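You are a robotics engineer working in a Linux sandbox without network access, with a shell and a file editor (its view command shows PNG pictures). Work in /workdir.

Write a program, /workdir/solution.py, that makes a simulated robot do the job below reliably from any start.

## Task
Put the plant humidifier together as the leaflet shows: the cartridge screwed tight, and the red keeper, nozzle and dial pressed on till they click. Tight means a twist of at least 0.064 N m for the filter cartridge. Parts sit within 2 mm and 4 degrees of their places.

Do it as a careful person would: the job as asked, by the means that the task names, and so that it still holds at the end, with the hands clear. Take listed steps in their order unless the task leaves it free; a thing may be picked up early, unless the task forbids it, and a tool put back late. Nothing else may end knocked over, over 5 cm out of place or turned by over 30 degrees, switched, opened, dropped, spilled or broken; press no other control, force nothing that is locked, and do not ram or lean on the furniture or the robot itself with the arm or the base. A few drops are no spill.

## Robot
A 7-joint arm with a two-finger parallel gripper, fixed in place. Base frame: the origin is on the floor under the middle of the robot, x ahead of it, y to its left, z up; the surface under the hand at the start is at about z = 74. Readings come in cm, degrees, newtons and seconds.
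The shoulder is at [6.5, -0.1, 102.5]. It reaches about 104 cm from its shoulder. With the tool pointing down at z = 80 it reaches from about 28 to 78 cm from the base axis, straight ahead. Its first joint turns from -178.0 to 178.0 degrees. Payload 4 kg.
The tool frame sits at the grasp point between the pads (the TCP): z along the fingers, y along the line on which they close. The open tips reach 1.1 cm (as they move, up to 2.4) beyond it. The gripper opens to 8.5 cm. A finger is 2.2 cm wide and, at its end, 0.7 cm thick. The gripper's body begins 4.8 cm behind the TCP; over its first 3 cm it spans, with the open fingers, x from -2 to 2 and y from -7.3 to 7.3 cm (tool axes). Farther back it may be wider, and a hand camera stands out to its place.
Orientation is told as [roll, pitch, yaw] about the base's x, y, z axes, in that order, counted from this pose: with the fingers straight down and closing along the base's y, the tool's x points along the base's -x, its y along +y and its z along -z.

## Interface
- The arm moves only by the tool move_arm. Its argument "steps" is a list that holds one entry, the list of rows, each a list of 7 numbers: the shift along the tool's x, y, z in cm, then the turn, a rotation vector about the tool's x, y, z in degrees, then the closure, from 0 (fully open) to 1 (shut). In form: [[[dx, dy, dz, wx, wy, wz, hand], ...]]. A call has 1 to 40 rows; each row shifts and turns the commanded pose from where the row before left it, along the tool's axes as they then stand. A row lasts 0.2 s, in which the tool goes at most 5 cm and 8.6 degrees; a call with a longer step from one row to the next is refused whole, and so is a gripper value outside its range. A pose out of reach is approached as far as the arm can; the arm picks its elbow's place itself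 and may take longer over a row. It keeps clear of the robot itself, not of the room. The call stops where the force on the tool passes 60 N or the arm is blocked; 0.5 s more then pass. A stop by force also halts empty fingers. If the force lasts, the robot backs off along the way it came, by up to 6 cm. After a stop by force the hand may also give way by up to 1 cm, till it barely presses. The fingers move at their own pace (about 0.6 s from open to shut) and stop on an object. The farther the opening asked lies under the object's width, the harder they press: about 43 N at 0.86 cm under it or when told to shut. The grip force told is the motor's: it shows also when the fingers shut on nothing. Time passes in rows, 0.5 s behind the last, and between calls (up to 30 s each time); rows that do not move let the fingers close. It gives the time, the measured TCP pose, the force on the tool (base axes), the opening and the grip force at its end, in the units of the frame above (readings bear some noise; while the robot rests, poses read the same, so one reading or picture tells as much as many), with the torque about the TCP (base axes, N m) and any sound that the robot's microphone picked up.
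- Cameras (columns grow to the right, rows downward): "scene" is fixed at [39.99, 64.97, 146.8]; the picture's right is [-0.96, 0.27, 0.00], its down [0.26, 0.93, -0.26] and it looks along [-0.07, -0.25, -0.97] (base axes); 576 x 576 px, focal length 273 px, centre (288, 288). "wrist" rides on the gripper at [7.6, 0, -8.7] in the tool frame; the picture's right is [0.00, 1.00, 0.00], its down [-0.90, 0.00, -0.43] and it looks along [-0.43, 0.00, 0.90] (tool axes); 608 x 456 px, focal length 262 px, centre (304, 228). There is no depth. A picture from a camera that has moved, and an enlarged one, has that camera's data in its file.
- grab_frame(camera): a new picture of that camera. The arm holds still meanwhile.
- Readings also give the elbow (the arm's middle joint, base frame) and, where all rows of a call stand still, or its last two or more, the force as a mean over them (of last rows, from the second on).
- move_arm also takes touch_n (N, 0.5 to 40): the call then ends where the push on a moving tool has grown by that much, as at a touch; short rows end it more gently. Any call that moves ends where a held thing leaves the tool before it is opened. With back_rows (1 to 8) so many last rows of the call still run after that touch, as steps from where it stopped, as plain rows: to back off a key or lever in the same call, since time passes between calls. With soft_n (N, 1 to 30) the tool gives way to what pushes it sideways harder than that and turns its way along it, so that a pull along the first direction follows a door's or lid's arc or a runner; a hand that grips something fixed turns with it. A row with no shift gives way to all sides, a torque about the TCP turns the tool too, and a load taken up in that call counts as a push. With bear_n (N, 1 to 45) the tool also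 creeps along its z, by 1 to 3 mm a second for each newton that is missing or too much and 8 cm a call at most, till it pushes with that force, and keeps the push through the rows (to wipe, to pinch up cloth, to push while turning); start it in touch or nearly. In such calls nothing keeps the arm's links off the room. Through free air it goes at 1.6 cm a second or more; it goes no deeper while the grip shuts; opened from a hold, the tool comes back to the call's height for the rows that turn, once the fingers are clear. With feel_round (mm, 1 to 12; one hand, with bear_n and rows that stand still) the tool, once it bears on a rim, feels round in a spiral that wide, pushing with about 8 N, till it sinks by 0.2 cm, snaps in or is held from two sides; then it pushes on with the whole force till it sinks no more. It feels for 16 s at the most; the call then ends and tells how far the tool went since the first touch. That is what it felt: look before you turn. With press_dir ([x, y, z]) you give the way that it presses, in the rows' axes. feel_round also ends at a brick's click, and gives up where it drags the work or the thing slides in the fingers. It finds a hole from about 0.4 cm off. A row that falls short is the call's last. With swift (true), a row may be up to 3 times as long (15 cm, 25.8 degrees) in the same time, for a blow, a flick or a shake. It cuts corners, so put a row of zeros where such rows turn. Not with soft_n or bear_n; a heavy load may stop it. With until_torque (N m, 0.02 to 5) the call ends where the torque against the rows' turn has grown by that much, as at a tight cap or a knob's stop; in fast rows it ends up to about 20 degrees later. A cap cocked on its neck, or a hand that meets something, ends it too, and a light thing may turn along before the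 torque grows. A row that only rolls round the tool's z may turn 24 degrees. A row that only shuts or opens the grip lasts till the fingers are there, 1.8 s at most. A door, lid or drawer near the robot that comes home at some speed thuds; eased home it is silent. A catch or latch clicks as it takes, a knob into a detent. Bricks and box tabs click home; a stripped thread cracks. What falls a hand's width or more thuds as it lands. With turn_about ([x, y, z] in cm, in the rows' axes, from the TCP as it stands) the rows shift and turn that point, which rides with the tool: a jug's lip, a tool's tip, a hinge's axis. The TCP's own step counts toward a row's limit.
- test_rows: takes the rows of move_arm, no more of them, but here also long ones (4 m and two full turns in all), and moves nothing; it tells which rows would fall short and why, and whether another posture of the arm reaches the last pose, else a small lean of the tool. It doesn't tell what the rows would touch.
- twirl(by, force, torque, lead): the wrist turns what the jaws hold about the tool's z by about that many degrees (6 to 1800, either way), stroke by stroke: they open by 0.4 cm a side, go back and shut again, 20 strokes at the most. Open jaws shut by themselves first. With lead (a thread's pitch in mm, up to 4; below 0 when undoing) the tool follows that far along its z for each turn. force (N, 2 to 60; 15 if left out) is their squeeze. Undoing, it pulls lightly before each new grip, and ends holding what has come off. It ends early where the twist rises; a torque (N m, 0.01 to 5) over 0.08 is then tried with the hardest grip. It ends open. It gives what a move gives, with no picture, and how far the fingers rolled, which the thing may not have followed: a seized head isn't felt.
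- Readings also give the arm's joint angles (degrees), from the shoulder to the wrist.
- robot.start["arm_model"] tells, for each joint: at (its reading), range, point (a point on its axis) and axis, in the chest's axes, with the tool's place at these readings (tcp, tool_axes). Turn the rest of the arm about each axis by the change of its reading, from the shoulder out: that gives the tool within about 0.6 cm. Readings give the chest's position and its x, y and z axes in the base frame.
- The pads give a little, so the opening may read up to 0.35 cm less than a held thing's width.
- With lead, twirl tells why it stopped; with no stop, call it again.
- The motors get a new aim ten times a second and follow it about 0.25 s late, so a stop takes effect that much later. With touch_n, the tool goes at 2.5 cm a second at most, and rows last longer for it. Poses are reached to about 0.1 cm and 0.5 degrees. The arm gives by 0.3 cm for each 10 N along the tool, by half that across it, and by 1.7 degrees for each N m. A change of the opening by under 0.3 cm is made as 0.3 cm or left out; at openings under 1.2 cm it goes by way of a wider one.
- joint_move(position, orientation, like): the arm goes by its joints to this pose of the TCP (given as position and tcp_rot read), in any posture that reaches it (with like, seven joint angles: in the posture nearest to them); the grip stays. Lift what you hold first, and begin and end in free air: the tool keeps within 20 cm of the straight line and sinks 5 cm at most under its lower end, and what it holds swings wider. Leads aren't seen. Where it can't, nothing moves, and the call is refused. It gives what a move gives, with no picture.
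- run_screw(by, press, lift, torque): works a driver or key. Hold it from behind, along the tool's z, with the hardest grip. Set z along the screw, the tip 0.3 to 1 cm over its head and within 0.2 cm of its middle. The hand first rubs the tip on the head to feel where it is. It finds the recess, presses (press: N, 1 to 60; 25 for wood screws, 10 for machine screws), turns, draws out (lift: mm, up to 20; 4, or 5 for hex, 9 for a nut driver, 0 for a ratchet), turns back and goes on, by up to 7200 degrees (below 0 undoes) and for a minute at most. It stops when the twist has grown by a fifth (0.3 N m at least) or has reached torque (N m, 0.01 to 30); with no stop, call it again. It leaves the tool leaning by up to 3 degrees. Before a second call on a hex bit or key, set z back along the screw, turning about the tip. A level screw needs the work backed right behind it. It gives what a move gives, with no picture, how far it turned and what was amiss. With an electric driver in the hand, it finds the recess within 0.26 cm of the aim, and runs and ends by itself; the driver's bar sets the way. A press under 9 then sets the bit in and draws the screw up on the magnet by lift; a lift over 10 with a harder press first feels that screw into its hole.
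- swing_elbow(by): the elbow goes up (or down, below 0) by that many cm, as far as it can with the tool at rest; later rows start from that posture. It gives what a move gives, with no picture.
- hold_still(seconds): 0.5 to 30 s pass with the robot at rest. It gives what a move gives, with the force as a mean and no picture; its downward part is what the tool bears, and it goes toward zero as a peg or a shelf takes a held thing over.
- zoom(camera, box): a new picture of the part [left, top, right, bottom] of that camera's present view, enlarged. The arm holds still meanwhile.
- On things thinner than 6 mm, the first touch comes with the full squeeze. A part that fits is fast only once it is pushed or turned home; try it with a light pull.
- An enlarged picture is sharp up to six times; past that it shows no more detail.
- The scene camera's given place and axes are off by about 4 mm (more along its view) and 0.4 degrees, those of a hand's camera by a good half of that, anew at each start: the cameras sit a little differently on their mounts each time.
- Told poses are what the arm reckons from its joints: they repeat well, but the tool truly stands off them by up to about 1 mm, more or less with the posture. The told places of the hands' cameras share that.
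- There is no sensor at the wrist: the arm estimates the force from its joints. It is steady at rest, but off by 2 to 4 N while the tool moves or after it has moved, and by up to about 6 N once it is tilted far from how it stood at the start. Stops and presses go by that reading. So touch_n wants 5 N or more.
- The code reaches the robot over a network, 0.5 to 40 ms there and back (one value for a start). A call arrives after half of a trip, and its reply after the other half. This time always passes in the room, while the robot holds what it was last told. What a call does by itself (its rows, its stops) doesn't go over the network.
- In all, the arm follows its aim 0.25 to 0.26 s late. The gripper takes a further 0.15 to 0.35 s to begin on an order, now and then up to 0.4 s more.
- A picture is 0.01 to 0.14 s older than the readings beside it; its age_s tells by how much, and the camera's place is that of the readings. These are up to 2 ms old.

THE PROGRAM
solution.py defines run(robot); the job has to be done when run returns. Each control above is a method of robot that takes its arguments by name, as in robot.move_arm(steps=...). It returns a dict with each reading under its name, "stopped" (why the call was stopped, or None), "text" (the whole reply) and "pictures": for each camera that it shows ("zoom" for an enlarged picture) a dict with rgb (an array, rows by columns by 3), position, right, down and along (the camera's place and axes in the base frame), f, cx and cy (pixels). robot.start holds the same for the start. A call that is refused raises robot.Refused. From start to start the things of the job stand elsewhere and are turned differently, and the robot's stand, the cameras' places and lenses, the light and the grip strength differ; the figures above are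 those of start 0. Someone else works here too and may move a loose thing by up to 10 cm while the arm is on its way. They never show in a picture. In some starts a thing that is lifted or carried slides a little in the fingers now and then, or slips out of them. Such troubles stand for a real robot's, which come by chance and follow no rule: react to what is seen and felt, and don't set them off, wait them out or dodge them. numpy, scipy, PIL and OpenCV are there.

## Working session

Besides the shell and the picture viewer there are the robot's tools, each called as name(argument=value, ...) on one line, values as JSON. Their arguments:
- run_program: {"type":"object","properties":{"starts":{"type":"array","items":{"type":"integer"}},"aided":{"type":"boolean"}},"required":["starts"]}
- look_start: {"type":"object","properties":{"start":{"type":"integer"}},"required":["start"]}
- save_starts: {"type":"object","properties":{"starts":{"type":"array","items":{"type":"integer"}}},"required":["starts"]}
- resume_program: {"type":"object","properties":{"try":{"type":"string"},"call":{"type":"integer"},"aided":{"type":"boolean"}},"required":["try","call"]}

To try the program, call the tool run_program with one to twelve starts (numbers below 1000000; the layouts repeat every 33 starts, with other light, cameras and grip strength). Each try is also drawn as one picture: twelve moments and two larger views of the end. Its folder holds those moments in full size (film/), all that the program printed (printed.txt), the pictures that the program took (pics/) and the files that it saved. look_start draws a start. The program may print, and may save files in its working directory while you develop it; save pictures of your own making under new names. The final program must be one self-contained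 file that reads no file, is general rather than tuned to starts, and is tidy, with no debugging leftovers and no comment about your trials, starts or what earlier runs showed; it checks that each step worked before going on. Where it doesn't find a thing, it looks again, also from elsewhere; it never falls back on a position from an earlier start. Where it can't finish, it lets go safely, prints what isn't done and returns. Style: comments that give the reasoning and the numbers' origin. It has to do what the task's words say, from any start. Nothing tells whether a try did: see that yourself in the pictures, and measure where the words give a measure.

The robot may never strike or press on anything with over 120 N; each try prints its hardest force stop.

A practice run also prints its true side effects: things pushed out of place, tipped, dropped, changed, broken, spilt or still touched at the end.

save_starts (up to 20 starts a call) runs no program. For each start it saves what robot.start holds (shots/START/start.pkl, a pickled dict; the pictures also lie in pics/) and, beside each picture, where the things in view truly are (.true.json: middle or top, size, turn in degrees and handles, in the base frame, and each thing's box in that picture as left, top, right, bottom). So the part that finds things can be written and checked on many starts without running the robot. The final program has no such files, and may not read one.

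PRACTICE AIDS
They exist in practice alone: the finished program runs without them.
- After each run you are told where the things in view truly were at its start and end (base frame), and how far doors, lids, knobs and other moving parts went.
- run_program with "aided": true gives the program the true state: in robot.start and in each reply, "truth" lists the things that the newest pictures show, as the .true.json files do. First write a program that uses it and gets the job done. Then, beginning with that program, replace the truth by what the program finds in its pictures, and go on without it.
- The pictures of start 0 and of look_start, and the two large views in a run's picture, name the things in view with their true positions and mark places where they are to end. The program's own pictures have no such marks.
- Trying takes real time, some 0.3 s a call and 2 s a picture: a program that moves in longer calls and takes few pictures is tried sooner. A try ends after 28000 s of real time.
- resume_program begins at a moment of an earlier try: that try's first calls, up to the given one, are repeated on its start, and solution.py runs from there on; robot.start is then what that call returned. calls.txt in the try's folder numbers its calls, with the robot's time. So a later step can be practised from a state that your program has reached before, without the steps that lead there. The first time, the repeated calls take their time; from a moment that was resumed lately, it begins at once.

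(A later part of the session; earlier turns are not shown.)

```bash
cd /workdir && cat src/60_bench.py
```

```text
# --------------------------------------------------------------------------
# Grips. A grip is the part's pose in the tool frame. The pads always close across
# the part's axis, so the hand may turn freely about it between taking and placing.
# --------------------------------------------------------------------------

PAD = 1.1       # half a pad's width
ROOM = 0.7      # how far the jaws open beyond a part to let it go
HOVER = 4.0     # from so far above, the hand comes straight down
HEADINGS = np.arange(-150.0, 151.0, 15.0)    # counted from outward
TILTS = np.arange(-65.0, 66.0, 5.0)

# A way to take a part: its cost, the hand's pose, and the opening on the way down.
Grasp = namedtuple("Grasp", "cost hand opening")
# A way to set a part down: where, the hand's heading, and the part's quarter turns from upright.
Berth = namedtuple("Berth", "spot heading quarters")
# A part's way from a grasp to a berth, or to its seat if there is no berth.
Move = namedtuple("Move", "cost part grasp berth")


def standing_grip(part, tilt):
    """The grip on an upright part; a tilted pad takes it near its lower corner."""
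    axes = hand_axes(0.0, tilt)
    edge = np.array([-0.65 * np.clip(tilt / 25.0, -1, 1), 0.0, tip_reach(part.waist)])
    height = part.tips_at + (PAD - abs(edge[0])) * abs(np.sin(np.radians(tilt)))
    return relative((height * Z - axes @ edge, axes), (np.zeros(3), np.eye(3)))


def lying_grasp(part, pose, side, tilt):
    """The hand's pose at a lying part, with the camera at its top (side 1) or foot (-1)."""
    foot, axis = pose[0], pose[1][:, 2]
    axes = hand_axes(azimuth(side * axis), tilt)
    # The pads' lower corner goes 0.3 over the surface. For standing the part up, it goes
    # so far from the foot that the other corner will be clear of the table.
    reach = 0.35 + 2 * PAD * np.cos(np.radians(tilt)) if side * tilt < -20 else 0.0
    reach = np.clip(reach, 0.5 * part.height, 0.7 * part.height)
    corner = foot + reach * axis - (part.radius - 0.3) * Z
    edge = [-PAD * np.clip(tilt / 25.0, -1, 1), 0.0, tip_reach(part.waist)]
    return corner - axes @ edge, axes


def upright_tilt(grip):
    """The hand's tilt at which the part in it is upright."""
    return np.degrees(np.arctan2(grip[1][0, 2], -grip[1][2, 2]))


def holding(grip, foot, heading):
    """The hand's pose that has the held part upright, with its foot at a place."""
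    axes = hand_axes(heading, upright_tilt(grip))
    return foot - axes @ grip[0], axes


def berthed(part, grip, berth):
    """The hand's pose at a berth, and how far the part has to drop for the pads to stay clear."""
    axes = hand_axes(berth.heading, upright_tilt(grip) + 90.0 * berth.quarters)
    middle = berth.spot + Z * (part.radius if berth.quarters % 2 else part.height / 2)
    point = middle - axes @ (grip[0] + grip[1][:, 2] * part.height / 2)
    lowest = point[2] + axes[2, 2] * tip_reach(part.waist) - PAD * abs(axes[2, 0])
    drop = max(0.0, berth.spot[2] + 0.2 - lowest)
    return (point + drop * Z, axes), drop


def cheapest(options):
    """The first-ranked of (cost, ...) options, or None if none has a finite cost."""
    return min((o for o in options if np.isfinite(o[0])), key=lambda o: o[0], default=None)


# --------------------------------------------------------------------------
# What stands on the bench, and plans for the hand among it
# --------------------------------------------------------------------------

class Bench:
    def __init__(self):
        self.top = 74.0    # the task's figure; measured later with the camera's mount
        self.kit = make_kit()
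        self.base, *self.steps = self.kit.values()
        self.ground = None

    def table(self, points):
        return points[..., 2] - self.top

    def parts(self, *skipped):
        """The parts whose places are known, as obstacles."""
        return [p.obstacle() for p in self.kit.values() if p.pose is not None and p not in skipped]

    def things(self, *skipped):
        return self.parts(*skipped) + ([self.ground.distance] if self.ground else [])

    def place(self, part, pose):
        """Note a part's pose; what is seated on it goes along."""
        part.pose = pose
        for other in self.kit.values():
            if other.host is part and other.seated:
                self.place(other, pose and (other.seat, np.eye(3)))

    def lose(self, part, where=None):
        """Forget a part's pose; it is to be looked for again, and may lie any way up."""
        part.last_seen = part.middle if where is None else where
        part.seated, part.done, part.tumbled = False, False, True
        self.place(part, None)

    def surfaces(self):
        """The heights at which a dropped part may have come to rest."""
        lid = self.kit["lid"]
        return [self.top, self.top + (lid.rise + 1.1 if lid.seated else FLOOR)]

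    def rests(self, part, pose):
        """Whether a part can be there: on the table beside the others, or on the base's top."""
        with self.supposing():
            part.pose = pose
            middle, aloft = part.middle, part.bottom[2] > self.top + 1.0
        if aloft:
            return self.base.pose is not None and norm((middle - self.base.pose[0])[:2]) < 5.5
        return all(norm((middle - other.middle)[:2]) > (other.radius + part.radius) / 2
                   for other in self.kit.values() if other is not part and other.pose)

    @contextmanager
    def supposing(self):
        """Changes to the parts' poses within this are taken back."""
        poses = {part: part.pose for part in self.kit.values()}
        try:
            yield
        finally:
            for part, pose in poses.items():
                part.pose = pose

    def rate(self, pose, opening, rise=HOVER, own=None):
        """The cost of bringing the hand straight down to a pose; infinite if it cannot be done."""
        postures = [posture(*raised(pose, height)) for height in (-0.5, rise)]
        if any(joints is None for joints in postures):
            return np.inf
        balls = hand_balls(opening)
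        swept = np.vstack([placed(balls, raised(pose, h)) for h in np.linspace(0, rise, 4)])
        if clearance(swept, [self.table] + ([own.obstacle()] if own else [])) < 0.1:
            return np.inf
        if own:    # the camera has to see the part that is to be taken, too
            eye = pose[0] + pose[1] @ CAMERA_AT + rise * Z
            sight = np.linspace([*eye, 0.0], [*(pose[0] + pose[1][:, 2]), 1.0], 16)[:-3]
            swept = np.vstack([swept, sight])
        room = clearance(swept, self.things(own))
        return np.inf if room < 0.25 else max(map(strain, postures)) + 0.6 * np.exp(-room / 0.8)

    def grasps(self, part):
        """The best grasp at each tilt, with 0.8 between pad and part, or 0.4 where it is tight."""
        bottom = part.bottom
        if part.lying:
            groups = [[lying_grasp(part, part.pose, side, t)] for side in (1, -1) for t in TILTS]
        elif part is self.base:    # by its boss, closing between the post and the stud
            groups = [[holding(standing_grip(part, t), bottom, azimuth(side * part.pose[1][:, 1]))]
                      for side in (1, -1) for t in (0.0, 10.0, 20.0)]
        else:
            groups = [[holding(standing_grip(part, t), bottom, outward(bottom) + h) for h in HEADINGS]
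                      for t in TILTS[np.abs(TILTS) <= 50]]

        def best(group, opening, penalty):
            penalty += abs(heading_and_tilt(group[0][1])[1]) / 100
            return cheapest(Grasp(penalty + self.rate(hand, opening, own=part), hand, opening)
                            for hand in group)

        return list(filter(None, (best(group, part.waist + 1.6, 0.0)
                                  or best(group, part.waist + 0.8, 0.4) for group in groups)))

    def seating(self, part, grip):
        """The cost and the hand's heading for bringing a part in that grip to its seat."""
        if part.fastening == "screwed":    # the hand swings all round, about its own axis
            if abs(upright_tilt(grip)) > 2.5:
                return np.inf, None
            swept = [placed(hand_balls(part.waist + 1.2), holding(grip, part.seat, heading))
                     for heading in range(0, 360, 20)]
            if clearance(np.vstack(swept), self.things(self.base, part)) < 0.2:
                return np.inf, None
        foot, rise = part.seat + part.drop * Z, max(HOVER, part.depth + 1.5)
        return cheapest((self.rate(holding(grip, foot, heading), part.waist + ROOM, rise), heading)
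                        for heading in outward(foot) + HEADINGS) or (np.inf, None)

    def room_at(self, points, part):
        """How far the table is free round the points, the part itself aside."""
        gaps = [distance(points + height * Z) for distance in self.parts(part) for height in (1, 4)]
        return np.min([self.ground.room(points), *gaps], axis=0)

    def table_points(self, step):
        """Points on the table at the distances where the hand can both point down and tilt."""
        away = outward(self.base.pose[0])
        return np.array([SHOULDER * [1, 1, 0] + radius * level(away + angle) + self.top * Z
                         for radius in np.arange(42.0, 63.0, step)
                         for angle in np.arange(-45.0, 46.0, step)])

    def spots(self, part, lying):
        """Up to three free places to set a part down, roomy and near ones first."""
        points = self.table_points(1.5)
        room = self.room_at(points, part) - (max(part.radius, part.height / 2) if lying
                                             else part.radius)
        merit = np.minimum(room, 6.0) - 0.05 * norm(points - part.middle)
        spots = []
        for i in np.argsort(-merit):
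            if len(spots) < 3 and room[i] > 1.5 and all(norm(points[i] - s) > 7 for s in spots):
                spots.append(points[i])
        return spots

    def standing_up(self, part, pose):
        """The cost of taking a part that lay so with a tilt that lets it be stood up."""
        with self.supposing():
            part.pose = pose
            return min(self.rate(lying_grasp(part, pose, side, -side * tilt), part.waist + 1.6,
                                 own=part) for side in (1, -1) for tilt in (45.0, 55.0, 65.0))

    def berthing(self, part, grasps, lying):
        """The cheapest move that leaves a part upright, or lying, in a handy place."""
        options, spots, start = [], self.spots(part, lying), part.pose
        with self.supposing():
            part.pose = None
            for spot in spots:
                later = {}
                for grasp, quarters, heading in product(grasps, (1, -1) if lying else (0,), HEADINGS):
                    grip = relative(grasp.hand, start)
                    berth = Berth(spot, outward(spot) + heading, quarters)
                    pose, drop = berthed(part, grip, berth)
                    if drop > 0.7 or abs(wrap(upright_tilt(grip) + 90 * quarters)) > TILTS[-1] + 1:
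                        continue
                    cost = grasp.cost + drop + self.rate(pose, part.waist + ROOM)
                    if lying and np.isfinite(cost):
                        if (heading, quarters) not in later:
                            later[heading, quarters] = self.standing_up(part, compose(pose, grip))
                        cost += later[heading, quarters]
                    options.append(Move(cost, part, grasp, berth))
                if any(move.cost < 1.5 for move in options):
                    break
        return cheapest(options)

    def next_move(self, part):
        """The next move that brings a part nearer to its seat.

        A part that cannot go straight there is first stood up in a handy place, and one
        that cannot be stood up from where it is, is first laid down there. If it is
        hemmed in, or its seat is, a neighbour has to make room.
        """
        grasps, start, crowded = self.grasps(part), part.pose, part.seat
        with self.supposing():
            part.pose = None
            move = cheapest(Move(g.cost + self.seating(part, relative(g.hand, start))[0], part, g, None)
                            for g in grasps if start[1][2, 2] > 0.9)
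            seat_is_free = np.isfinite(self.seat_cost(part))
        if seat_is_free and not part.seated:
            move = move or self.berthing(part, grasps, False) or self.berthing(part, grasps, True)
            crowded = part.middle
        loose = [p for p in self.kit.values() if p is not part and p.pose and not p.seated]
        for other in sorted(loose, key=lambda p: p.obstacle()(crowded))[:2]:
            if other is self.base:
                move = move or self.base_move(0.0)
            else:
                move = move or self.berthing(other, self.grasps(other), other.lying)
        if not move:
            raise Trouble(f"the hand cannot get at the {part.name}")
        return move

    def seat_cost(self, part):
        """The cost of seating a part in the grip that suits best."""
        return min(self.seating(part, standing_grip(part, tilt))[0] + abs(tilt) / 100
                   for tilt in (0.0, 10.0, 20.0, 30.0, 40.0))

    def base_cost(self, pose):
        """How hard the two most awkward steps would be with the base there."""
        cartridge, dial = self.kit["cartridge"], self.kit["dial"]
        with self.supposing():
            self.place(self.base, pose)
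            cost = 0.0 if cartridge.done else self.seat_cost(cartridge)
            for part in self.steps:    # the dial goes on beside the whole stack
                part.pose = None if part is dial else (part.seat, np.eye(3))
            return cost + self.seat_cost(dial)

    def base_move(self, bearable):
        """A move that makes the base easier to work on, if it costs more than is bearable."""
        base, start = self.base, self.base.pose
        now = self.base_cost(start)
        if now < bearable or self.kit["tank"].seated:    # the tank covers the boss
            return None
        points = self.table_points(1.5)
        options = []
        for point, off in product(points[self.room_at(points, base) > base.radius + 1.5],
                                  np.arange(-90.0, 91.0, 15.0)):
            pose = point, turn(Z * (outward(point) + 180.0 + off))
            underside = placed(base.balls[base.balls[:, 2] < 1.0], pose)[:, :3] - 0.5 * Z
            gap = self.room_at(underside, base).min() - 0.5
            # Best is well within reach, with the control box half towards the robot, room
            # for a finger all round, and little carrying.
            far = max(0.0, norm((point - SHOULDER)[:2]) - 55.0)
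            if gap > 1.0:
                options.append((far / 8 + abs(abs(off) - 45) / 120 + max(0.0, 4.0 - gap) / 2
                                + norm(point - start[0]) / 15, pose))
        grasps = self.grasps(base)
        for _, pose in sorted(options, key=lambda option: option[0])[:30]:
            with self.supposing():
                base.pose = None
                ends = [compose(pose, relative(start, grasp.hand)) for grasp in grasps]
                move = cheapest(Move(grasp.cost + self.rate(end, base.waist + ROOM), base, grasp,
                                     Berth(pose[0], heading_and_tilt(end[1])[0], 0))
                                for grasp, end in zip(grasps, ends))
            if move and self.base_cost(pose) < min(now + 0.2, 2.0):
                return move
        return None

    def route(self, start, goal, balls, step, unseen):
        """Three legs of poses from start to goal: up, across and down.

        The way across is as low as keeps 1.5 from all things, and over the height of
        unseen ones.
        """
        obstacles, margin = [self.table, *self.things()], 1.5

        def room(poses, floor=0.0):
            swept = np.vstack([placed(balls, pose) for pose in poses])
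            return min(clearance(swept, obstacles), clearance(swept, [self.table]) - floor)

        # Close to its ends a way cannot be freer than they are.
        needs = [min(margin, room([pose])) - 0.15 for pose in (start, goal)]
        hop = norm((goal[0] - start[0])[:2]) < 1.0 and norm(turn_between(start[1], goal[1])) < 10
        climbs, lowest = ([start], [goal]), max(start[0][2], goal[0][2])
        for height in np.arange(lowest, max(lowest + 1.0, self.top + 44.0), 1.5):
            for climb, end, need in zip(climbs, (start, goal), needs):
                below = climb[-1][0][2]
                for z in np.linspace(below, height, 2 + int(height - below))[1:]:
                    climb.append(within_reach(raised(end, z - end[0][2])))
                    if climb[-1] is None or room(climb[-1:]) < need:
                        raise Trouble("no free way up or down for the hand")
            tops = climbs[0][-1], climbs[1][-1]
            floor, need = (0.0, min(needs)) if hop else (unseen, margin - 0.15)
            if room(swing_along(*tops, 1.0, 4.0), floor) >= need:
                # The arm lags, and would cut the first corner without a pause.
                return climbs[0][1:] + [tops[0]], swing_along(*tops, step, 7.0), climbs[1][-2::-1]
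        raise Trouble("no free way across for the hand")

    def viewpoint(self, target, distance, side=Z, slant=0.0, facing=0.0):
        """A free pose whose camera faces the target, from above or slanted from a side."""
        options = []
        for farther, heading, tilt in product((0, 4, 8), HEADINGS, np.arange(-10.0, 46.0, 5.0)):
            eye = target + (distance + farther) * turn(np.cross(Z, side) * slant) @ Z
            axes = hand_axes(outward(target) + heading, tilt)
            pose = eye - axes @ CAMERA_AT, axes
            # Where the target would show: the fingers fill the picture's lower part.
            seen = unit((target - eye) @ axes @ CAMERA_AXES)
            joints = posture(*pose) if seen[2] > 0.82 and seen[1] < 0.2 else None
            if joints is not None:
                options.append((strain(joints) + 3 * (1 - seen[2]) + abs(heading - facing) / 200
                                + farther / 8, pose))
        obstacles = [self.table, *self.things()]
        for _, pose in sorted(options, key=lambda option: option[0]):
            if clearance(placed(hand_balls(WIDEST), pose), obstacles) > 2.0:
                return pose
        return None
```

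```bash
cd /workdir && cat src/70_scout.py
```

```text
# --------------------------------------------------------------------------
# Finding and measuring the parts
# --------------------------------------------------------------------------

SURE = 0.45     # the support that tells a part from others of its colour
STILL = 0.3     # less will do where it is known to be that part


def station(direction, radius):
    """A pose from which the camera, 40 over the table, sees it to 45 cm on either side."""
    axes = hand_axes(direction, 35.0)
    return SHOULDER * [1, 1, 0] + radius * level(direction) + 114.0 * Z - axes @ CAMERA_AT, axes


class Scout:
    """Moves the hand about the bench and keeps track of the parts."""

    def __init__(self, robot):
        self.arm, self.bench = Arm(robot), Bench()
        self.kit, self.base = self.bench.kit, self.bench.base
        self.held = self.grip = self.tone = None
        self.calibrated = False
        scene = robot.start["pictures"]["scene"]    # the search begins where this camera aims
        eye, along = np.array(scene["position"]), np.array(scene["along"])
        for part in self.kit.values():
            part.last_seen = eye + along * (self.bench.top - eye[2]) / along[2]

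    def balls(self):
        """The hand and what it holds, in the tool frame."""
        hand = hand_balls(self.arm.width)
        return np.vstack([hand, placed(self.held.balls, self.grip)]) if self.held else hand

    def screens(self, part):
        """What may hide a part from the camera."""
        held = [self.held] if self.held not in (None, part) else []
        return self.bench.parts(part) + [p.obstacle(compose(self.arm.pose, self.grip)) for p in held]

    def check_hold(self):
        """The jaws are told to close well beyond the part, and get there if it is gone."""
        part = self.held
        if part and self.arm.width < self.arm.asked + 0.2:
            self.held = None
            self.bench.lose(part, self.arm.pose[0])
            raise Trouble(f"the {part.name} slipped out of the fingers")

    def glance(self):
        """Make sure that nothing in view has been moved, for the plans count on the parts' places."""
        view = self.arm.snap()
        keep(view, 'glance')  #DEV
        for part in self.kit.values():
            if part.pose and showing(view, part, part.pose, self.tone, self.screens(part))[1] > 0.2:
                say('  glance', part.name)  #DEV
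                mover = self.base if part.seated else part
                if not self.remeasure(mover, 0.6):
                    raise Trouble(f"the {mover.name} has been moved")

    def go(self, goal):
        """Take the hand to a pose: quickly up and across, and down after a glance, feeling its way."""
        arm = self.arm
        unseen = max((part.height + part.seated * part.rise for part in self.kit.values()
                      if part.pose is None and part is not self.held), default=0.0)
        step = 2.0 if self.held else 3.5
        up, across, down = self.bench.route(arm.pose, goal, self.balls(), step, unseen)
        stopped = arm.follow([*up, *across])
        self.check_hold()
        say('  across', len(across), np.array(arm.reply['joint angles']).round(), 'off', (arm.reply['joint angles'] - posture(*across[-1], 2)).round()) if np.abs(arm.reply['joint angles'] - posture(*across[-1], 2)).max() > 12 else 0  #DEV
        arm.raise_elbow()
        if not stopped and arm.pose[0][2] > goal[0][2] + 5.0:
            self.glance()
        if not stopped and norm(across[-1][0] - goal[0]) > 0.1:
            stopped = arm.follow(down, touch_n=BUMP)
            self.check_hold()
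        if stopped or norm(arm.pose[0] - goal[0]) > 1.0:
            say('  go', stopped, arm.pose[0] - goal[0], arm.reply['joint angles'])  #DEV
            raise Trouble("the hand met something on its way")

    def measure(self, part, guess, span, needed, around=None, anyhow=False):
        """The part's pose near a guess, from a close-up of it or of the points around.

        With anyhow, every way in which it may rest is tried. Gives None if the picture
        does not show that part there.
        """
        whole_base = part is self.base and around is None
        if around is None:    # the control box reaches 11 from the base's axis
            around = guess[0] + circle(10.5, 2.0, 12) if whole_base else placed(part.balls, guess)
        view = self.arm.close_up(around, span + 0.8)
        with self.bench.supposing():
            self.bench.place(part, guess)
            screens, bottom, lying = self.screens(part), part.bottom, part.lying
        # Until the camera's place is known, everything may seem 0.5 higher or lower.
        shifts = [X, Y] if self.calibrated else [X, Y, 0.5 * Z]
        turns = [5 * Z] if lying or anyhow or part is self.base else []
        guesses = [guess]
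        if anyhow and part is not self.base:
            guesses = [part.centred(bottom + height * Z, axes) for axes, height in attitudes(part, 10)]
        fits = [Fit(view, part, pose, shifts, turns, span, screens) for pose in guesses]
        fits[0].evidence += 0.1 * abs(fits[0].evidence)    # upright, unless the picture says no
        fit = likeliest(fits)
        guess = guesses[fits.index(fit)]
        if whole_base:
            axes = box_heading(view, fit.pose[0])
            if axes is not None:
                fit = Fit(view, part, (fit.pose[0], axes), shifts, turns, 0.0, screens)
            elif anyhow:
                say('  no box')  #DEV
                return None
        pose = raised(fit.pose, guess[0][2] - fit.pose[0][2])
        own, bare = showing(view, part, pose, self.tone, screens)
        log_fit('measure', view, part, guess, fit, (own, bare), needed, span=span, anyhow=anyhow, calibrated=self.calibrated)  #DEV
        return pose if fit.support > needed and bare <= 0.5 * own + 0.05 else None

    def remeasure(self, part, span, needed=STILL, anyhow=False):
        """Measure a part where it should be, and count it as lost if it is not there."""
        pose = self.measure(part, part.pose, span, needed, anyhow=anyhow)
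        if pose is None:
            self.bench.lose(part)
        self.bench.place(part, pose)
        return pose is not None

    def guesses(self, view, part):
        """Poses at which the view shows something like the part."""
        if part is self.base:    # under the tank or the lid, it is found by them
            shown = next((self.kit[name] for name in ("lid", "tank") if self.kit[name].seated), part)
            return [raised(pose, -shown.rise) for pose in
                    sightings(view, shown, self.tone, self.bench.top + shown.rise)]
        found = []
        for surface in self.bench.surfaces() if part.tumbled else [self.bench.top]:
            found += sightings(view, part, self.tone, surface)
        return [pose for pose in found if self.bench.rests(part, pose)]

    def review(self, view, checked):
        """Check on the loose parts that a view shows, and look in it for the lost ones."""
        loose = [part for part in self.kit.values() if not part.seated]
        for part in loose:
            if part.pose is not None and part not in checked:
                others = [p.obstacle() for p in loose if p is not part and p.pose is not None]
                in_sight = view.shows(placed(part.balls, part.pose)[:, :3], others).mean() > 0.8
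                if in_sight or showing(view, part, part.pose, self.tone, others)[1] > 0.2:
                    self.remeasure(part, 1.0, SURE if in_sight and part is not self.base else STILL)
                    checked.add(part)
        for part in loose:
            for guess in self.guesses(view, part) if part.pose is None else []:
                self.bench.place(part, self.measure(part, guess, 1.6, SURE,
                                                    anyhow=part.tumbled or part is self.base))
                if part.pose is not None:
                    checked.add(part)
                    break

    def survey(self, wanted):
        """Look over the bench, from more places as long as a part is missing."""
        direction = np.mean([outward(p.middle if p.pose else p.last_seen) for p in (wanted, self.base)])
        views, checked = [], set()
        for radius, aside in product((52.0, 40.0, 64.0), (0.0, 22.0, -22.0, 44.0, -44.0)):
            self.go(station(direction + aside, radius))
            view = self.arm.snap()
            self.tone = table_tone(view, self.tone)
            keep(view, 'survey', tone=self.tone)  #DEV
            if self.tone is None:
                continue
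            views.append((view, self.tone))
            self.review(view, checked)
            missing = [part for part in self.kit.values() if part.pose is None]
            if not missing and (self.bench.ground or len(views) >= 3):
                break
            for part in missing if len(views) >= 5 else []:
                part.tumbled = True
        if self.base.pose is None or wanted.pose is None:
            raise Trouble(f"the {(wanted if self.base.pose else self.base).name} is nowhere to be seen")
        if not self.bench.ground:
            self.bench.ground = Ground(views, [p for p in self.kit.values() if p.pose], self.bench.top)

    def examine(self, part):
        """See how a part lies: only a look at one of its ends tells which is which."""
        side = part.axis if part.lying else level(outward(part.middle) + 90.0)
        for way, slant in product((side, -side), (35.0, 20.0)):
            pose = self.bench.viewpoint(part.middle, 14.0 + part.height, way, slant)
            if pose:
                self.go(pose)
                break
        if not self.remeasure(part, 1.0, SURE, anyhow=True):
            raise Trouble(f"the {part.name} is not where it seemed to be")
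        part.tumbled = False

    def calibrate(self):
        """Find how the camera sits on the hand, from where it sees the base from four places."""
        centre = self.base.point(LEDGE * Z)
        left = level(outward(centre) + 90.0)
        # The unknowns, each by the size to be expected: the base's place, and the camera's
        # shift (which is mostly along its view) and turn.
        sizes = np.array([5.0, 5.0, 0.15, 0.2, 0.2, 0.5, 0.25, 0.25, 0.25])
        slopes, seen = [], []
        for place in ((32.0,), (17.0,), (20.0, left, 20.0, 90.0), (20.0, -left, 20.0, -90.0)):
            pose = self.bench.viewpoint(centre, *place)
            if pose is None:
                continue
            self.go(pose)
            view = self.arm.close_up(placed(self.base.balls, self.base.pose), 1.7)
            ray, axes = unit(centre - view.eye), view.camera[1]
            fit = likeliest(Fit(view, self.base, (self.base.pose[0] + depth * ray, self.base.pose[1]),
                                np.eye(3), [3 * Z], 0.8, self.screens(self.base))
                            for depth in (-0.6, -0.3, 0.0, 0.3, 0.6))
            log_fit('cal', view, self.base, self.base.pose, fit, None, SURE)  #DEV
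            if fit.support < SURE:
                self.bench.lose(self.base)
                raise Trouble("the base is not where it was")
            at = fit.pose[0] + LEDGE * Z
            slopes.append(np.hstack([np.eye(3), -axes, -np.cross(np.radians(axes.T), at - view.eye).T]))
            seen.append(at - centre)
        if len(seen) < 2:
            raise Trouble("the camera cannot get a good look at the base")
        slopes, seen = np.vstack(slopes) * sizes / 0.06, np.concatenate(seen) / 0.06    # a fit's error
        amounts = np.linalg.solve(slopes.T @ slopes + np.eye(9), slopes.T @ seen)
        say('mount', amounts * sizes, 'resid', np.abs(slopes @ amounts - seen).max() * .06)  #DEV
        if np.abs(slopes @ amounts - seen).max() > 5.0:
            raise Trouble("the views of the base do not agree")
        shift, camera_shift, camera_turn = np.split(amounts * sizes, 3)
        self.arm.mount = compose(self.arm.mount, (camera_shift, turn(camera_turn)))
        self.bench.top += shift[2]
        for part in self.kit.values():
            part.pose = part.pose and raised(part.pose, shift[2])
        self.base.pose = self.base.pose[0] + shift * [1, 1, 0], fit.pose[1]
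        self.calibrated = True

    def measure_grip(self):
        """See how the part sits in the fingers: it may have slid down between the pads, or turned."""
        part, hand = self.held, self.arm.pose
        guess, across = compose(hand, self.grip), hand[1][:, 1]
        ahead, pinch = np.cross(across, Z), relative(guess, hand)[0]
        view, screens = self.arm.close_up(placed(part.balls, guess), 1.6), self.screens(part)

        def fitted(slide, swing):
            axes = turn(swing * across) @ guess[1]
            return Fit(view, part, (hand[0] - axes @ pinch - slide * Z, axes),
                       [0.12 * ahead, 0.1 * across, 0.12 * Z], [2 * across, 0.7 * ahead], 0.35, screens)

        def merit(fit):
            # One picture hardly tells a slide from a shift ahead, but only a slide is likely.
            shift = fit.pose[0] + fit.pose[1] @ pinch - hand[0]
            swing = angle_between(fit.pose[1][:, 2], guess[1][:, 2])
            return fit.support - 3.0 * (shift @ ahead) ** 2 - min(0.06, 0.2 * abs(shift[2]) + swing / 70)

        fit = max((fitted(slide, 0.0) for slide in np.arange(0.0, 1.6, 0.3)), key=merit)
        if merit(fit) < 0.65:
            swings = product((0.0, 0.5, 1.0), (-12.0, -8.0, -4.0, 4.0, 8.0, 12.0))
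            fit = max([fit, *(fitted(*way) for way in swings)], key=merit)
        log_fit('grip', view, part, guess, fit, None, STILL, hand)  #DEV
        if fit.support < STILL:
            raise Trouble(f"the {part.name} does not sit in the fingers as it should")
        self.grip = relative(hand, fit.pose)
```

```bash
cd /workdir && cat src/80_fitter.py; cat dev/devtools.py; cat dev/lg.sh; cat dev/sub.py; ls; ls tries 2>/dev/null | tail -30
```

```text
# --------------------------------------------------------------------------
# Putting the parts together
# --------------------------------------------------------------------------

TIGHT = 0.078      # N m; the task's 0.064 and a fifth
PITCH = 1.5        # mm; this and the thread's length in degrees were measured on the stud
THREAD = 1045.0
PATIENCE = 12      # rounds that one part may take


class Fitter(Scout):
    def __init__(self, robot):
        super().__init__(robot)
        self.home = None        # the berth from which the held part was taken
        self.workplace = None   # where the base was last found or made handy

    def height(self):
        """How far the held part's foot is above its seat."""
        return compose(self.arm.pose, self.grip)[0][2] - self.held.seat[2]

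    def grasp(self, part, grasp):
        """Come down on a part, steering by a last look at it, and close the jaws."""
        arm, grip = self.arm, relative(grasp.hand, part.pose)
        arm.jaws(grasp.opening)
        self.go(raised(grasp.hand, HOVER))
        planned = part.pose
        self.glance()
        if not self.remeasure(part, 1.0):
            raise Trouble(f"the {part.name} is no longer where it was")
        goal = compose(part.pose, relative(planned, grasp.hand))
        arm.trim(raised(goal, HOVER - 0.3), 0.15)
        if arm.shift(goal[0] - arm.pose[0], 0.4, touch_n=BUMP):
            arm.shift(HOVER * Z)
            raise Trouble(f"the fingers met something on the way to the {part.name}")
        arm.trim(goal, 0.08)
        arm.jaws(part.waist - 1.0)    # 0.86 under its width gives the full squeeze
        say('  took', part.name, arm.width, arm.reply['grip_force'], 'miss', arm.pose[0] - goal[0])  #DEV
        if not -0.45 < arm.width - part.waist < 0.25:    # the pads give by up to 0.35
            arm.jaws(grasp.opening)
            arm.shift(HOVER * Z)
            self.bench.lose(part)
            raise Trouble(f"what the fingers closed on is not as wide as the {part.name}")
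        heading, tilt = heading_and_tilt(goal[1])
        self.home = Berth(part.bottom, heading, round((tilt - upright_tilt(grip)) / 90))
        self.held, self.grip = part, relative(arm.pose, part.pose)
        self.grip[0][1] = 0.0    # the pads centre it
        self.bench.place(part, None)

    def let_go(self, pose):
        """Take the load off, open the jaws and rise."""
        part, arm = self.held, self.arm
        if arm.load > 1.5:
            arm.bear(0.0)
        arm.jaws(part.waist + ROOM)
        self.held = None
        self.bench.place(part, pose)
        arm.shift(HOVER * Z)

    def set_down(self, berth):
        part, arm = self.held, self.arm
        self.go(raised(berthed(part, self.grip, berth)[0], 2.0))
        with suppress(Trouble):    # the touch will tell the height in any case
            self.measure_grip()
        goal, drop = berthed(part, self.grip, berth)
        arm.trim(raised(goal, 1.0), 0.2)
        arm.tare()
        arm.shift(goal[0] - arm.pose[0] - (0.0 if drop else 0.3) * Z, 0.2, touch_n=TOUCH - 1)
        self.check_hold()
        say('  set down', part.name, arm.pose[0] - goal[0], 'drop', drop, 'load', arm.load)  #DEV
        foot, axes = compose(goal, self.grip)
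        self.let_go((foot - drop * Z, upright_or_flat(axes)))

    def put_back(self):
        """Set the held part down where it came from, or elsewhere if that place is taken."""
        part, berth, hand = self.held, self.home, self.arm.pose
        if np.isinf(self.bench.rate(berthed(part, self.grip, berth)[0], part.waist + ROOM)):
            with self.bench.supposing():
                part.pose, grasps = compose(hand, self.grip), [Grasp(0.0, hand, None)]
                move = self.bench.berthing(part, grasps, False) or self.bench.berthing(part, grasps, True)
            berth = move.berth if move else berth
        self.set_down(berth)

    def peek(self, heading):
        """Hold the part just so far off its seat that the camera sees both, and measure them."""
        part, arm = self.held, self.arm
        rim = part.mouth + circle(1.0, 0.1, 8)
        hover = holding(self.grip, part.mouth + 1.2 * Z, heading)
        obstacles = [self.bench.table, *self.bench.things()]
        options = sorted(product(range(0, 13, 2), range(-180, 180, 45), (0, 2, 4, 7)),
                         key=lambda o: o[0] + abs(o[1]) / 200 + 1.3 * o[2])
        for back, aside, up in options:
            pose = hover[0] - back * level(heading + aside) + up * Z, hover[1]
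            if posture(*pose) is None or clearance(placed(self.balls(), pose), obstacles) < 0.7:
                continue
            view, held = arm.view(arm.lens, pose), part.obstacle(compose(pose, self.grip))
            if not (view.behind_hand(rim).any() or hidden(rim, view.eye, [held], -0.1).any()):
                break
        else:
            raise Trouble(f"the camera cannot see past the {part.name}")
        say('  peek', back, aside, up)  #DEV
        self.go(pose)
        self.measure_grip()
        around = part.mouth + circle(5.1 if part is self.kit["tank"] else 1.8, 0.0, 8)
        pose = self.measure(part.host, part.host.pose, 0.6, SURE, around)
        if pose is None:
            self.bench.lose(self.base)
            raise Trouble(f"the {part.host.name} is no longer where it was")
        self.bench.place(part.host, pose)

    def lower(self, heading):
        """Let the held part down on its seat; tells whether it went in.

        Where it is checked, a firmer push lets the chamfers do their work. If that does
        not help, the hand steers back onto the axis, and at last it feels round.
        """
        part, arm = self.held, self.arm

        def entered():
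            return arm.clicked or self.height() < part.entered

        stuck = 0
        while stuck < 2:
            before = self.height()
            stopped = arm.shift(-Z * (before - (part.drop or -0.3)), 0.2, touch_n=TOUCH)
            self.check_hold()
            say('  down', compose(arm.pose, self.grip)[0] - part.seat, arm.force - arm.unloaded, bool(stopped))  #DEV
            if stopped:
                self.push((10.0, 14.0), entered)
            if not stopped or entered():
                return True
            arm.bear(0.0)
            stuck = 0 if self.height() < before - 0.3 else stuck + 1
            if stuck == 0:
                on_axis = holding(self.grip, part.seat + (self.height() + 0.15) * Z, heading)
                arm.trim(on_axis, 0.05, self.grip[0])
            elif stuck == 1:
                arm.follow([arm.pose] * 2, bear_n=10, feel_round=3, press_dir=list(-arm.pose[1][2]))
                say('  felt', compose(arm.pose, self.grip)[0] - part.seat, arm.force - arm.unloaded)  #DEV
                arm.bear(0.0)
        return False

    def push(self, loads, too_far):
        """Press down in steps until there is a click, or the hand has sunk too far."""
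        for load in loads:
            if self.arm.clicked or too_far():
                break
            self.arm.bear(load)
            say('  press', load, self.arm.pose[0][2] - self.bench.top, self.held and self.height(), self.arm.force - self.arm.unloaded, self.arm.clicked)  #DEV

    def insert(self):
        """Bring the held part onto its seat, as far as it goes without force."""
        part, arm = self.held, self.arm
        for attempt in range(3):
            heading = self.bench.seating(part, self.grip)[1]
            if heading is None:
                raise Trouble(f"the {part.name} cannot be put on as it is held")
            self.peek(heading)
            self.go(holding(self.grip, part.mouth + 1.2 * Z, heading))
            self.measure_grip()
            arm.trim(holding(self.grip, part.mouth + 0.8 * Z, heading), 0.1, self.grip[0])
            arm.trim(holding(self.grip, part.mouth + 0.4 * Z, heading), 0.05, self.grip[0])
            say('  above', compose(arm.pose, self.grip)[0] - part.mouth)  #DEV
            arm.tare()
            arm.clicked = False
            if self.lower(heading):
                return
            say('  caught', self.height())  #DEV
            arm.shift(Z * (part.depth + 1.2 - self.height()), 0.4)
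            self.check_hold()
        raise Trouble(f"the {part.name} does not go on")

    def screw(self):
        """Turn the held cartridge until the twist rises; tells whether it is tight on its seat."""
        part, arm = self.held, self.arm
        stopped, turned = None, 0.0
        while not stopped and turned < THREAD + 360.0:
            stopped = arm.call("twirl", by=360, force=20, torque=TIGHT, lead=PITCH)
            turned += arm.reply.get("fingers rolled", 0.0) if stopped else 360.0
        # A twist that rises well before the thread's end comes from a cocked cartridge.
        tight = "twist" in (stopped or "") and turned > THREAD - 240.0
        if tight:    # a short, harder stroke makes sure; more would only turn the base along
            arm.call("twirl", by=30, force=30, torque=0.11, lead=PITCH)
        arm.asked = arm.width    # twirl ends open
        arm.tare()
        self.let_go((part.seat, np.eye(3)))
        arm.unwind()
        return tight

    def unscrew(self):
        """Take the held cartridge off its stud again, for a fresh start."""
        part, arm = self.held, self.arm
        part.seated = False
        arm.call("twirl", by=-THREAD - 360.0, force=30, lead=-PITCH)
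        arm.asked = arm.width
        arm.jaws(part.waist - 1.0)
        arm.shift(2.0 * Z, 0.2, touch_n=TOUCH)
        arm.unwind()
        self.grip = standing_grip(part, 0.0)
        self.check_hold()

    def thumb(self, part):
        """Press a part home with the shut fingertips, which push harder than the pads can hold."""
        arm, top = self.arm, part.point(part.height * Z)
        options = []
        for tilt, heading in product(TILTS[np.abs(TILTS) <= 45], outward(top) + HEADINGS):
            axes = hand_axes(heading, tilt)
            pose = top - axes @ [-PAD * np.sign(tilt), 0.0, tip_reach(0.0)], axes
            options.append((self.bench.rate(raised(pose, 0.6), 0.0) + abs(tilt) / 50, pose))
        if not cheapest(options):
            raise Trouble(f"the fingertips cannot get at the {part.name}")
        goal, planned = cheapest(options)[1], part.pose[0]
        arm.jaws(0.0)
        self.go(raised(goal, HOVER))
        pose = self.measure(part, part.pose, 0.6, STILL)
        if pose is None:
            raise Trouble(f"the {part.name} is no longer where it was")
        goal = goal[0] + pose[0] - planned, goal[1]
        arm.trim(raised(goal, 0.6), 0.1)
        arm.tare()
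        arm.clicked = False
        arm.shift(-1.2 * Z, 0.2, touch_n=TOUCH)
        # Push fits take 45 N at the most, so after that it is home even if no click was heard.
        self.push(np.arange(10.0, 53.0, 7.0), lambda: arm.pose[0][2] < goal[0][2] - 1.3)
        home = arm.clicked or arm.load > 45.0 and abs(arm.pose[0][2] - goal[0][2]) < 0.35
        arm.bear(0.0)
        arm.shift(HOVER * Z)
        return home

    def fasten(self):
        """Fasten the held part on its seat and let it go; tells whether it is fast."""
        part, arm = self.held, self.arm
        part.seated = True
        if part.fastening == "screwed":
            return self.screw()
        if part.fastening == "pressed":    # beyond about 28 N it slides in the pads
            self.push(np.arange(max(10.0, arm.load + 4.0), 30.0, 4.5), lambda: self.height() < -0.2)
        self.let_go((part.seat, np.eye(3)))
        return arm.clicked or part.fastening == "laid"

    def check_seat(self, part):
        """See that a part is on its seat, where the work may have slid or turned a little."""
        if self.measure(part, part.pose, 0.6, SURE):
            return
        self.survey(part)
        self.go(self.bench.viewpoint(part.point(part.height * Z), 16.0) or self.arm.pose)
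        if not self.measure(part, part.pose, 0.6, STILL):
            self.bench.lose(part)
            raise Trouble(f"the {part.name} did not stay on its seat")

    def advance(self, part):
        """One round: look, and make the next move towards a part's being done."""
        if self.held:
            self.put_back()
        self.survey(part)
        if not self.calibrated:
            self.calibrate()
            self.survey(part)
        if part.seated and part.fastening == "pressed":
            part.done = self.thumb(part)
            return self.check_seat(part)

        move = None
        if self.workplace is None or norm(self.base.pose[0] - self.workplace) > 3.0:
            move = self.bench.base_move(1.3)
            self.workplace = move.berth.spot if move else self.base.pose[0]
        if part.tumbled and not move:
            self.examine(part)
        move = move or self.bench.next_move(part)
        say('move', move.part.name, move.cost, 'tilt', heading_and_tilt(move.grasp.hand[1])[1], move.berth and move.berth.spot)  #DEV
        self.grasp(move.part, move.grasp)
        if move.berth:
            return self.set_down(move.berth)
        if part.seated:
            self.unscrew()
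        self.insert()
        part.done = self.fasten()
        say('DONE' if part.done else 'NOT FAST', part.name, self.arm.reply['t'])  #DEV
        return self.check_seat(part)

    def inspect(self):
        """Go clear of the finished work, and see that what shows of it is still in place."""
        self.survey(self.base)
        for name in ("lid", "nozzle", "dial"):
            self.check_seat(self.kit[name])

    def assemble(self):
        """Work in rounds on the first part that is not done, as long as patience lasts."""
        self.arm.unwind()
        rounds = Counter()
        while max(rounds.values(), default=0) < PATIENCE:
            part = next((part for part in self.bench.steps if not part.done), None)
            rounds[part] += 1
            try:
                if part is None:
                    return self.inspect()
                self.advance(part)
            except Trouble as trouble:
                print(f"At the {part.name if part else 'last check'}: {trouble}.")
                say('TROUBLE', trouble)  #DEV
        return None

    def withdraw(self):
        """Put down what is still in the hand, and take the hand clear of the work."""
        with suppress(Trouble):
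            if self.held:
                self.put_back()
            self.go(station(outward(self.arm.pose[0]), 40.0))


def run(robot):
    fitter = Fitter(robot)
    note_truth(robot.start)  #DEV
    fitter.assemble()
    fitter.withdraw()
    final_truth(fitter)  #DEV
    undone = [part.name for part in fitter.bench.steps if not part.done]
    print(f"Not done: {', '.join(undone)}." if undone else "The humidifier is put together.")


import pickle, time, os
np.set_printoptions(suppress=True, precision=2, linewidth=200)
VERBOSE = False
_known = {'stops so far','out of reach, approached as far as the arm can','mean force','text','t','position','tcp_rot','ft_force','moment','grip_width','grip_force','joint angles','elbow','chest position','chest axes','pictures','truth','arm_model',"joints allow a turn about the tool's z of"}
_calls = [0]
def log_call(control, arguments):
    _calls[0] += 1
    if VERBOSE or control == 'twirl': say('   >', control, {k: (len(v[0]) if k == 'steps' else v) for k, v in arguments.items()})
def log_reply(r):
    extra = [l[:130] for l in r['text'].split('\n') if l.split(':')[0] not in _known and 'changed by as much' not in l and l.strip()]
    if VERBOSE or (extra and r['t'] > 0):
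        say('   <', r['t'], r['position'], r['tcp_rot'], 'F', r.get('mean force', r['ft_force']), 'M', r['moment'], 'w', r['grip_width'], r['grip_force'], extra or '')
_count = [0]
def keep(view, name, **more):
    _count[0] += 1
    d = {k: v for k, v in view.__dict__.items() if k in ('f','centre','camera','hand')}
    d['jpg'] = cv2.imencode('.jpg', view.rgb, [cv2.IMWRITE_JPEG_QUALITY, 97])[1]
    pickle.dump(dict(view=d, truth={n: TRUTH[n] for n in FRESH}, **more), open('k%03d_%s.pkl' % (_count[0], name.replace(' ', '_')), 'wb'))
TRUE = {'base':'humidifier base','float ring':'float ring','keeper':'float keeper','cartridge':'filter cartridge','tank':'humidifier tank','pipe':'mist pipe','lid':'tank lid','nozzle':'mist nozzle','dial':'mist dial'}
def true_pose(part, t):
    c = np.array(t['centre'], float)
    if part.name == 'base':
        axes = turn(Z * (t['yaw'] - 90)); return c - axes @ [2.4, 0, 3.0], axes
    axes = np.eye(3) if t['tilt'] < 45 else axes_along(-level(t['yaw']))
    return c - axes[:, 2] * part.height / 2, axes
TRUTH = {}; FRESH = set()
def note_truth(r):
    _calls[0] += 1
    FRESH.clear()
    for t in r.get('truth') or []:
        old = TRUTH.get(t['name'])
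        if old and t['name'] in TRUE.values() and t['centre'][2] < 82 and abs(old['centre'][2] - t['centre'][2]) < .2 and norm(np.array(old['centre']) - t['centre']) > 1.5 and old['centre'][2] - 74 < dict(zip(TRUE.values(), (3.2, .9, .9, 1.8, 5.2, 7.7, 1.6, 1.5, 1.1)))[t['name']]: say('  TRUTH moved', t['name'], old['centre'], t['centre'], 'last seen at call', old['call'])
        t['call'] = _calls[0]
        TRUTH[t['name']] = t; FRESH.add(t['name'])
def log_fit(what, view, part, guess, fit, share, needed, hand=None, **more):
    mid = lambda p: p[0] + p[1][:, 2] * part.height / 2
    out = ['  %s #%d' % (what, _count[0] + 1), part.name, 'sup', fit.support, 'fill', share and '%.2f/%.2f' % tuple(share), 'moved', mid(fit.pose) - mid(guess), 'turn %.1f' % (angle_between(guess[1][:, 2], fit.pose[1][:, 2]) if part.name != 'base' else turn_between(guess[1], fit.pose[1])[2])]
    if TRUE[part.name] in FRESH:
        t = TRUTH[TRUE[part.name]]; tp = true_pose(part, t)
        out += ['ERR', mid(fit.pose) - mid(tp), 'ang %.0f' % (angle_between(tp[1][:, 2], fit.pose[1][:, 2]) if part.name != 'base' else turn_between(tp[1], fit.pose[1])[2]), 'tilt', t['tilt']]
    if fit.support <= needed or (share is not None and share[1] > .5 * share[0] + .05): out += ['REJECT']
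    say(*out)
    keep(view, what + '_' + part.name, part=part.name, pose=fit.pose, guess=guess, hand=hand, support=fit.support, share=share, **more)
def final_truth(job):
    job.arm.snap(); say('END t', job.arm.reply['t'], 'cpu %.0f' % time.process_time())
def say(*a):
    with open('log.txt', 'a') as f: print('%4d' % _calls[0], *[('%.2f' % v if isinstance(v, float) else v) for v in a], file=f)
#!/bin/bash
# lg.sh dir : log without routine measures
grep -v "measure #.*sup 0.[5-9].*tilt [0-9]*$\|sup 0.[012].*REJECT\|  cal #" $1/log.txt | sed 's/np.float64//g; s/array//; s/ fill None//; s/  */ /g' | cut -c1-${2:-170}
def sub(f,a,b):
    f='/workdir/src/'+f if '/' not in f else f
    s=open(f).read(); assert s.count(a)==1,(f,a,s.count(a)); open(f,'w').write(s.replace(a,b))
def cut(f,a,b,new):
    f='/workdir/src/'+f if '/' not in f else f
    s=open(f).read(); assert s.count(a)==1,(f,a,s.count(a)); i=s.index(a); j=s.index(b,i+1) if b else len(s); open(f,'w').write(s[:i]+new+s[j:])
__pycache__
dev
pics
runs
shots
solution.py
src
start0
t1.py
v
```

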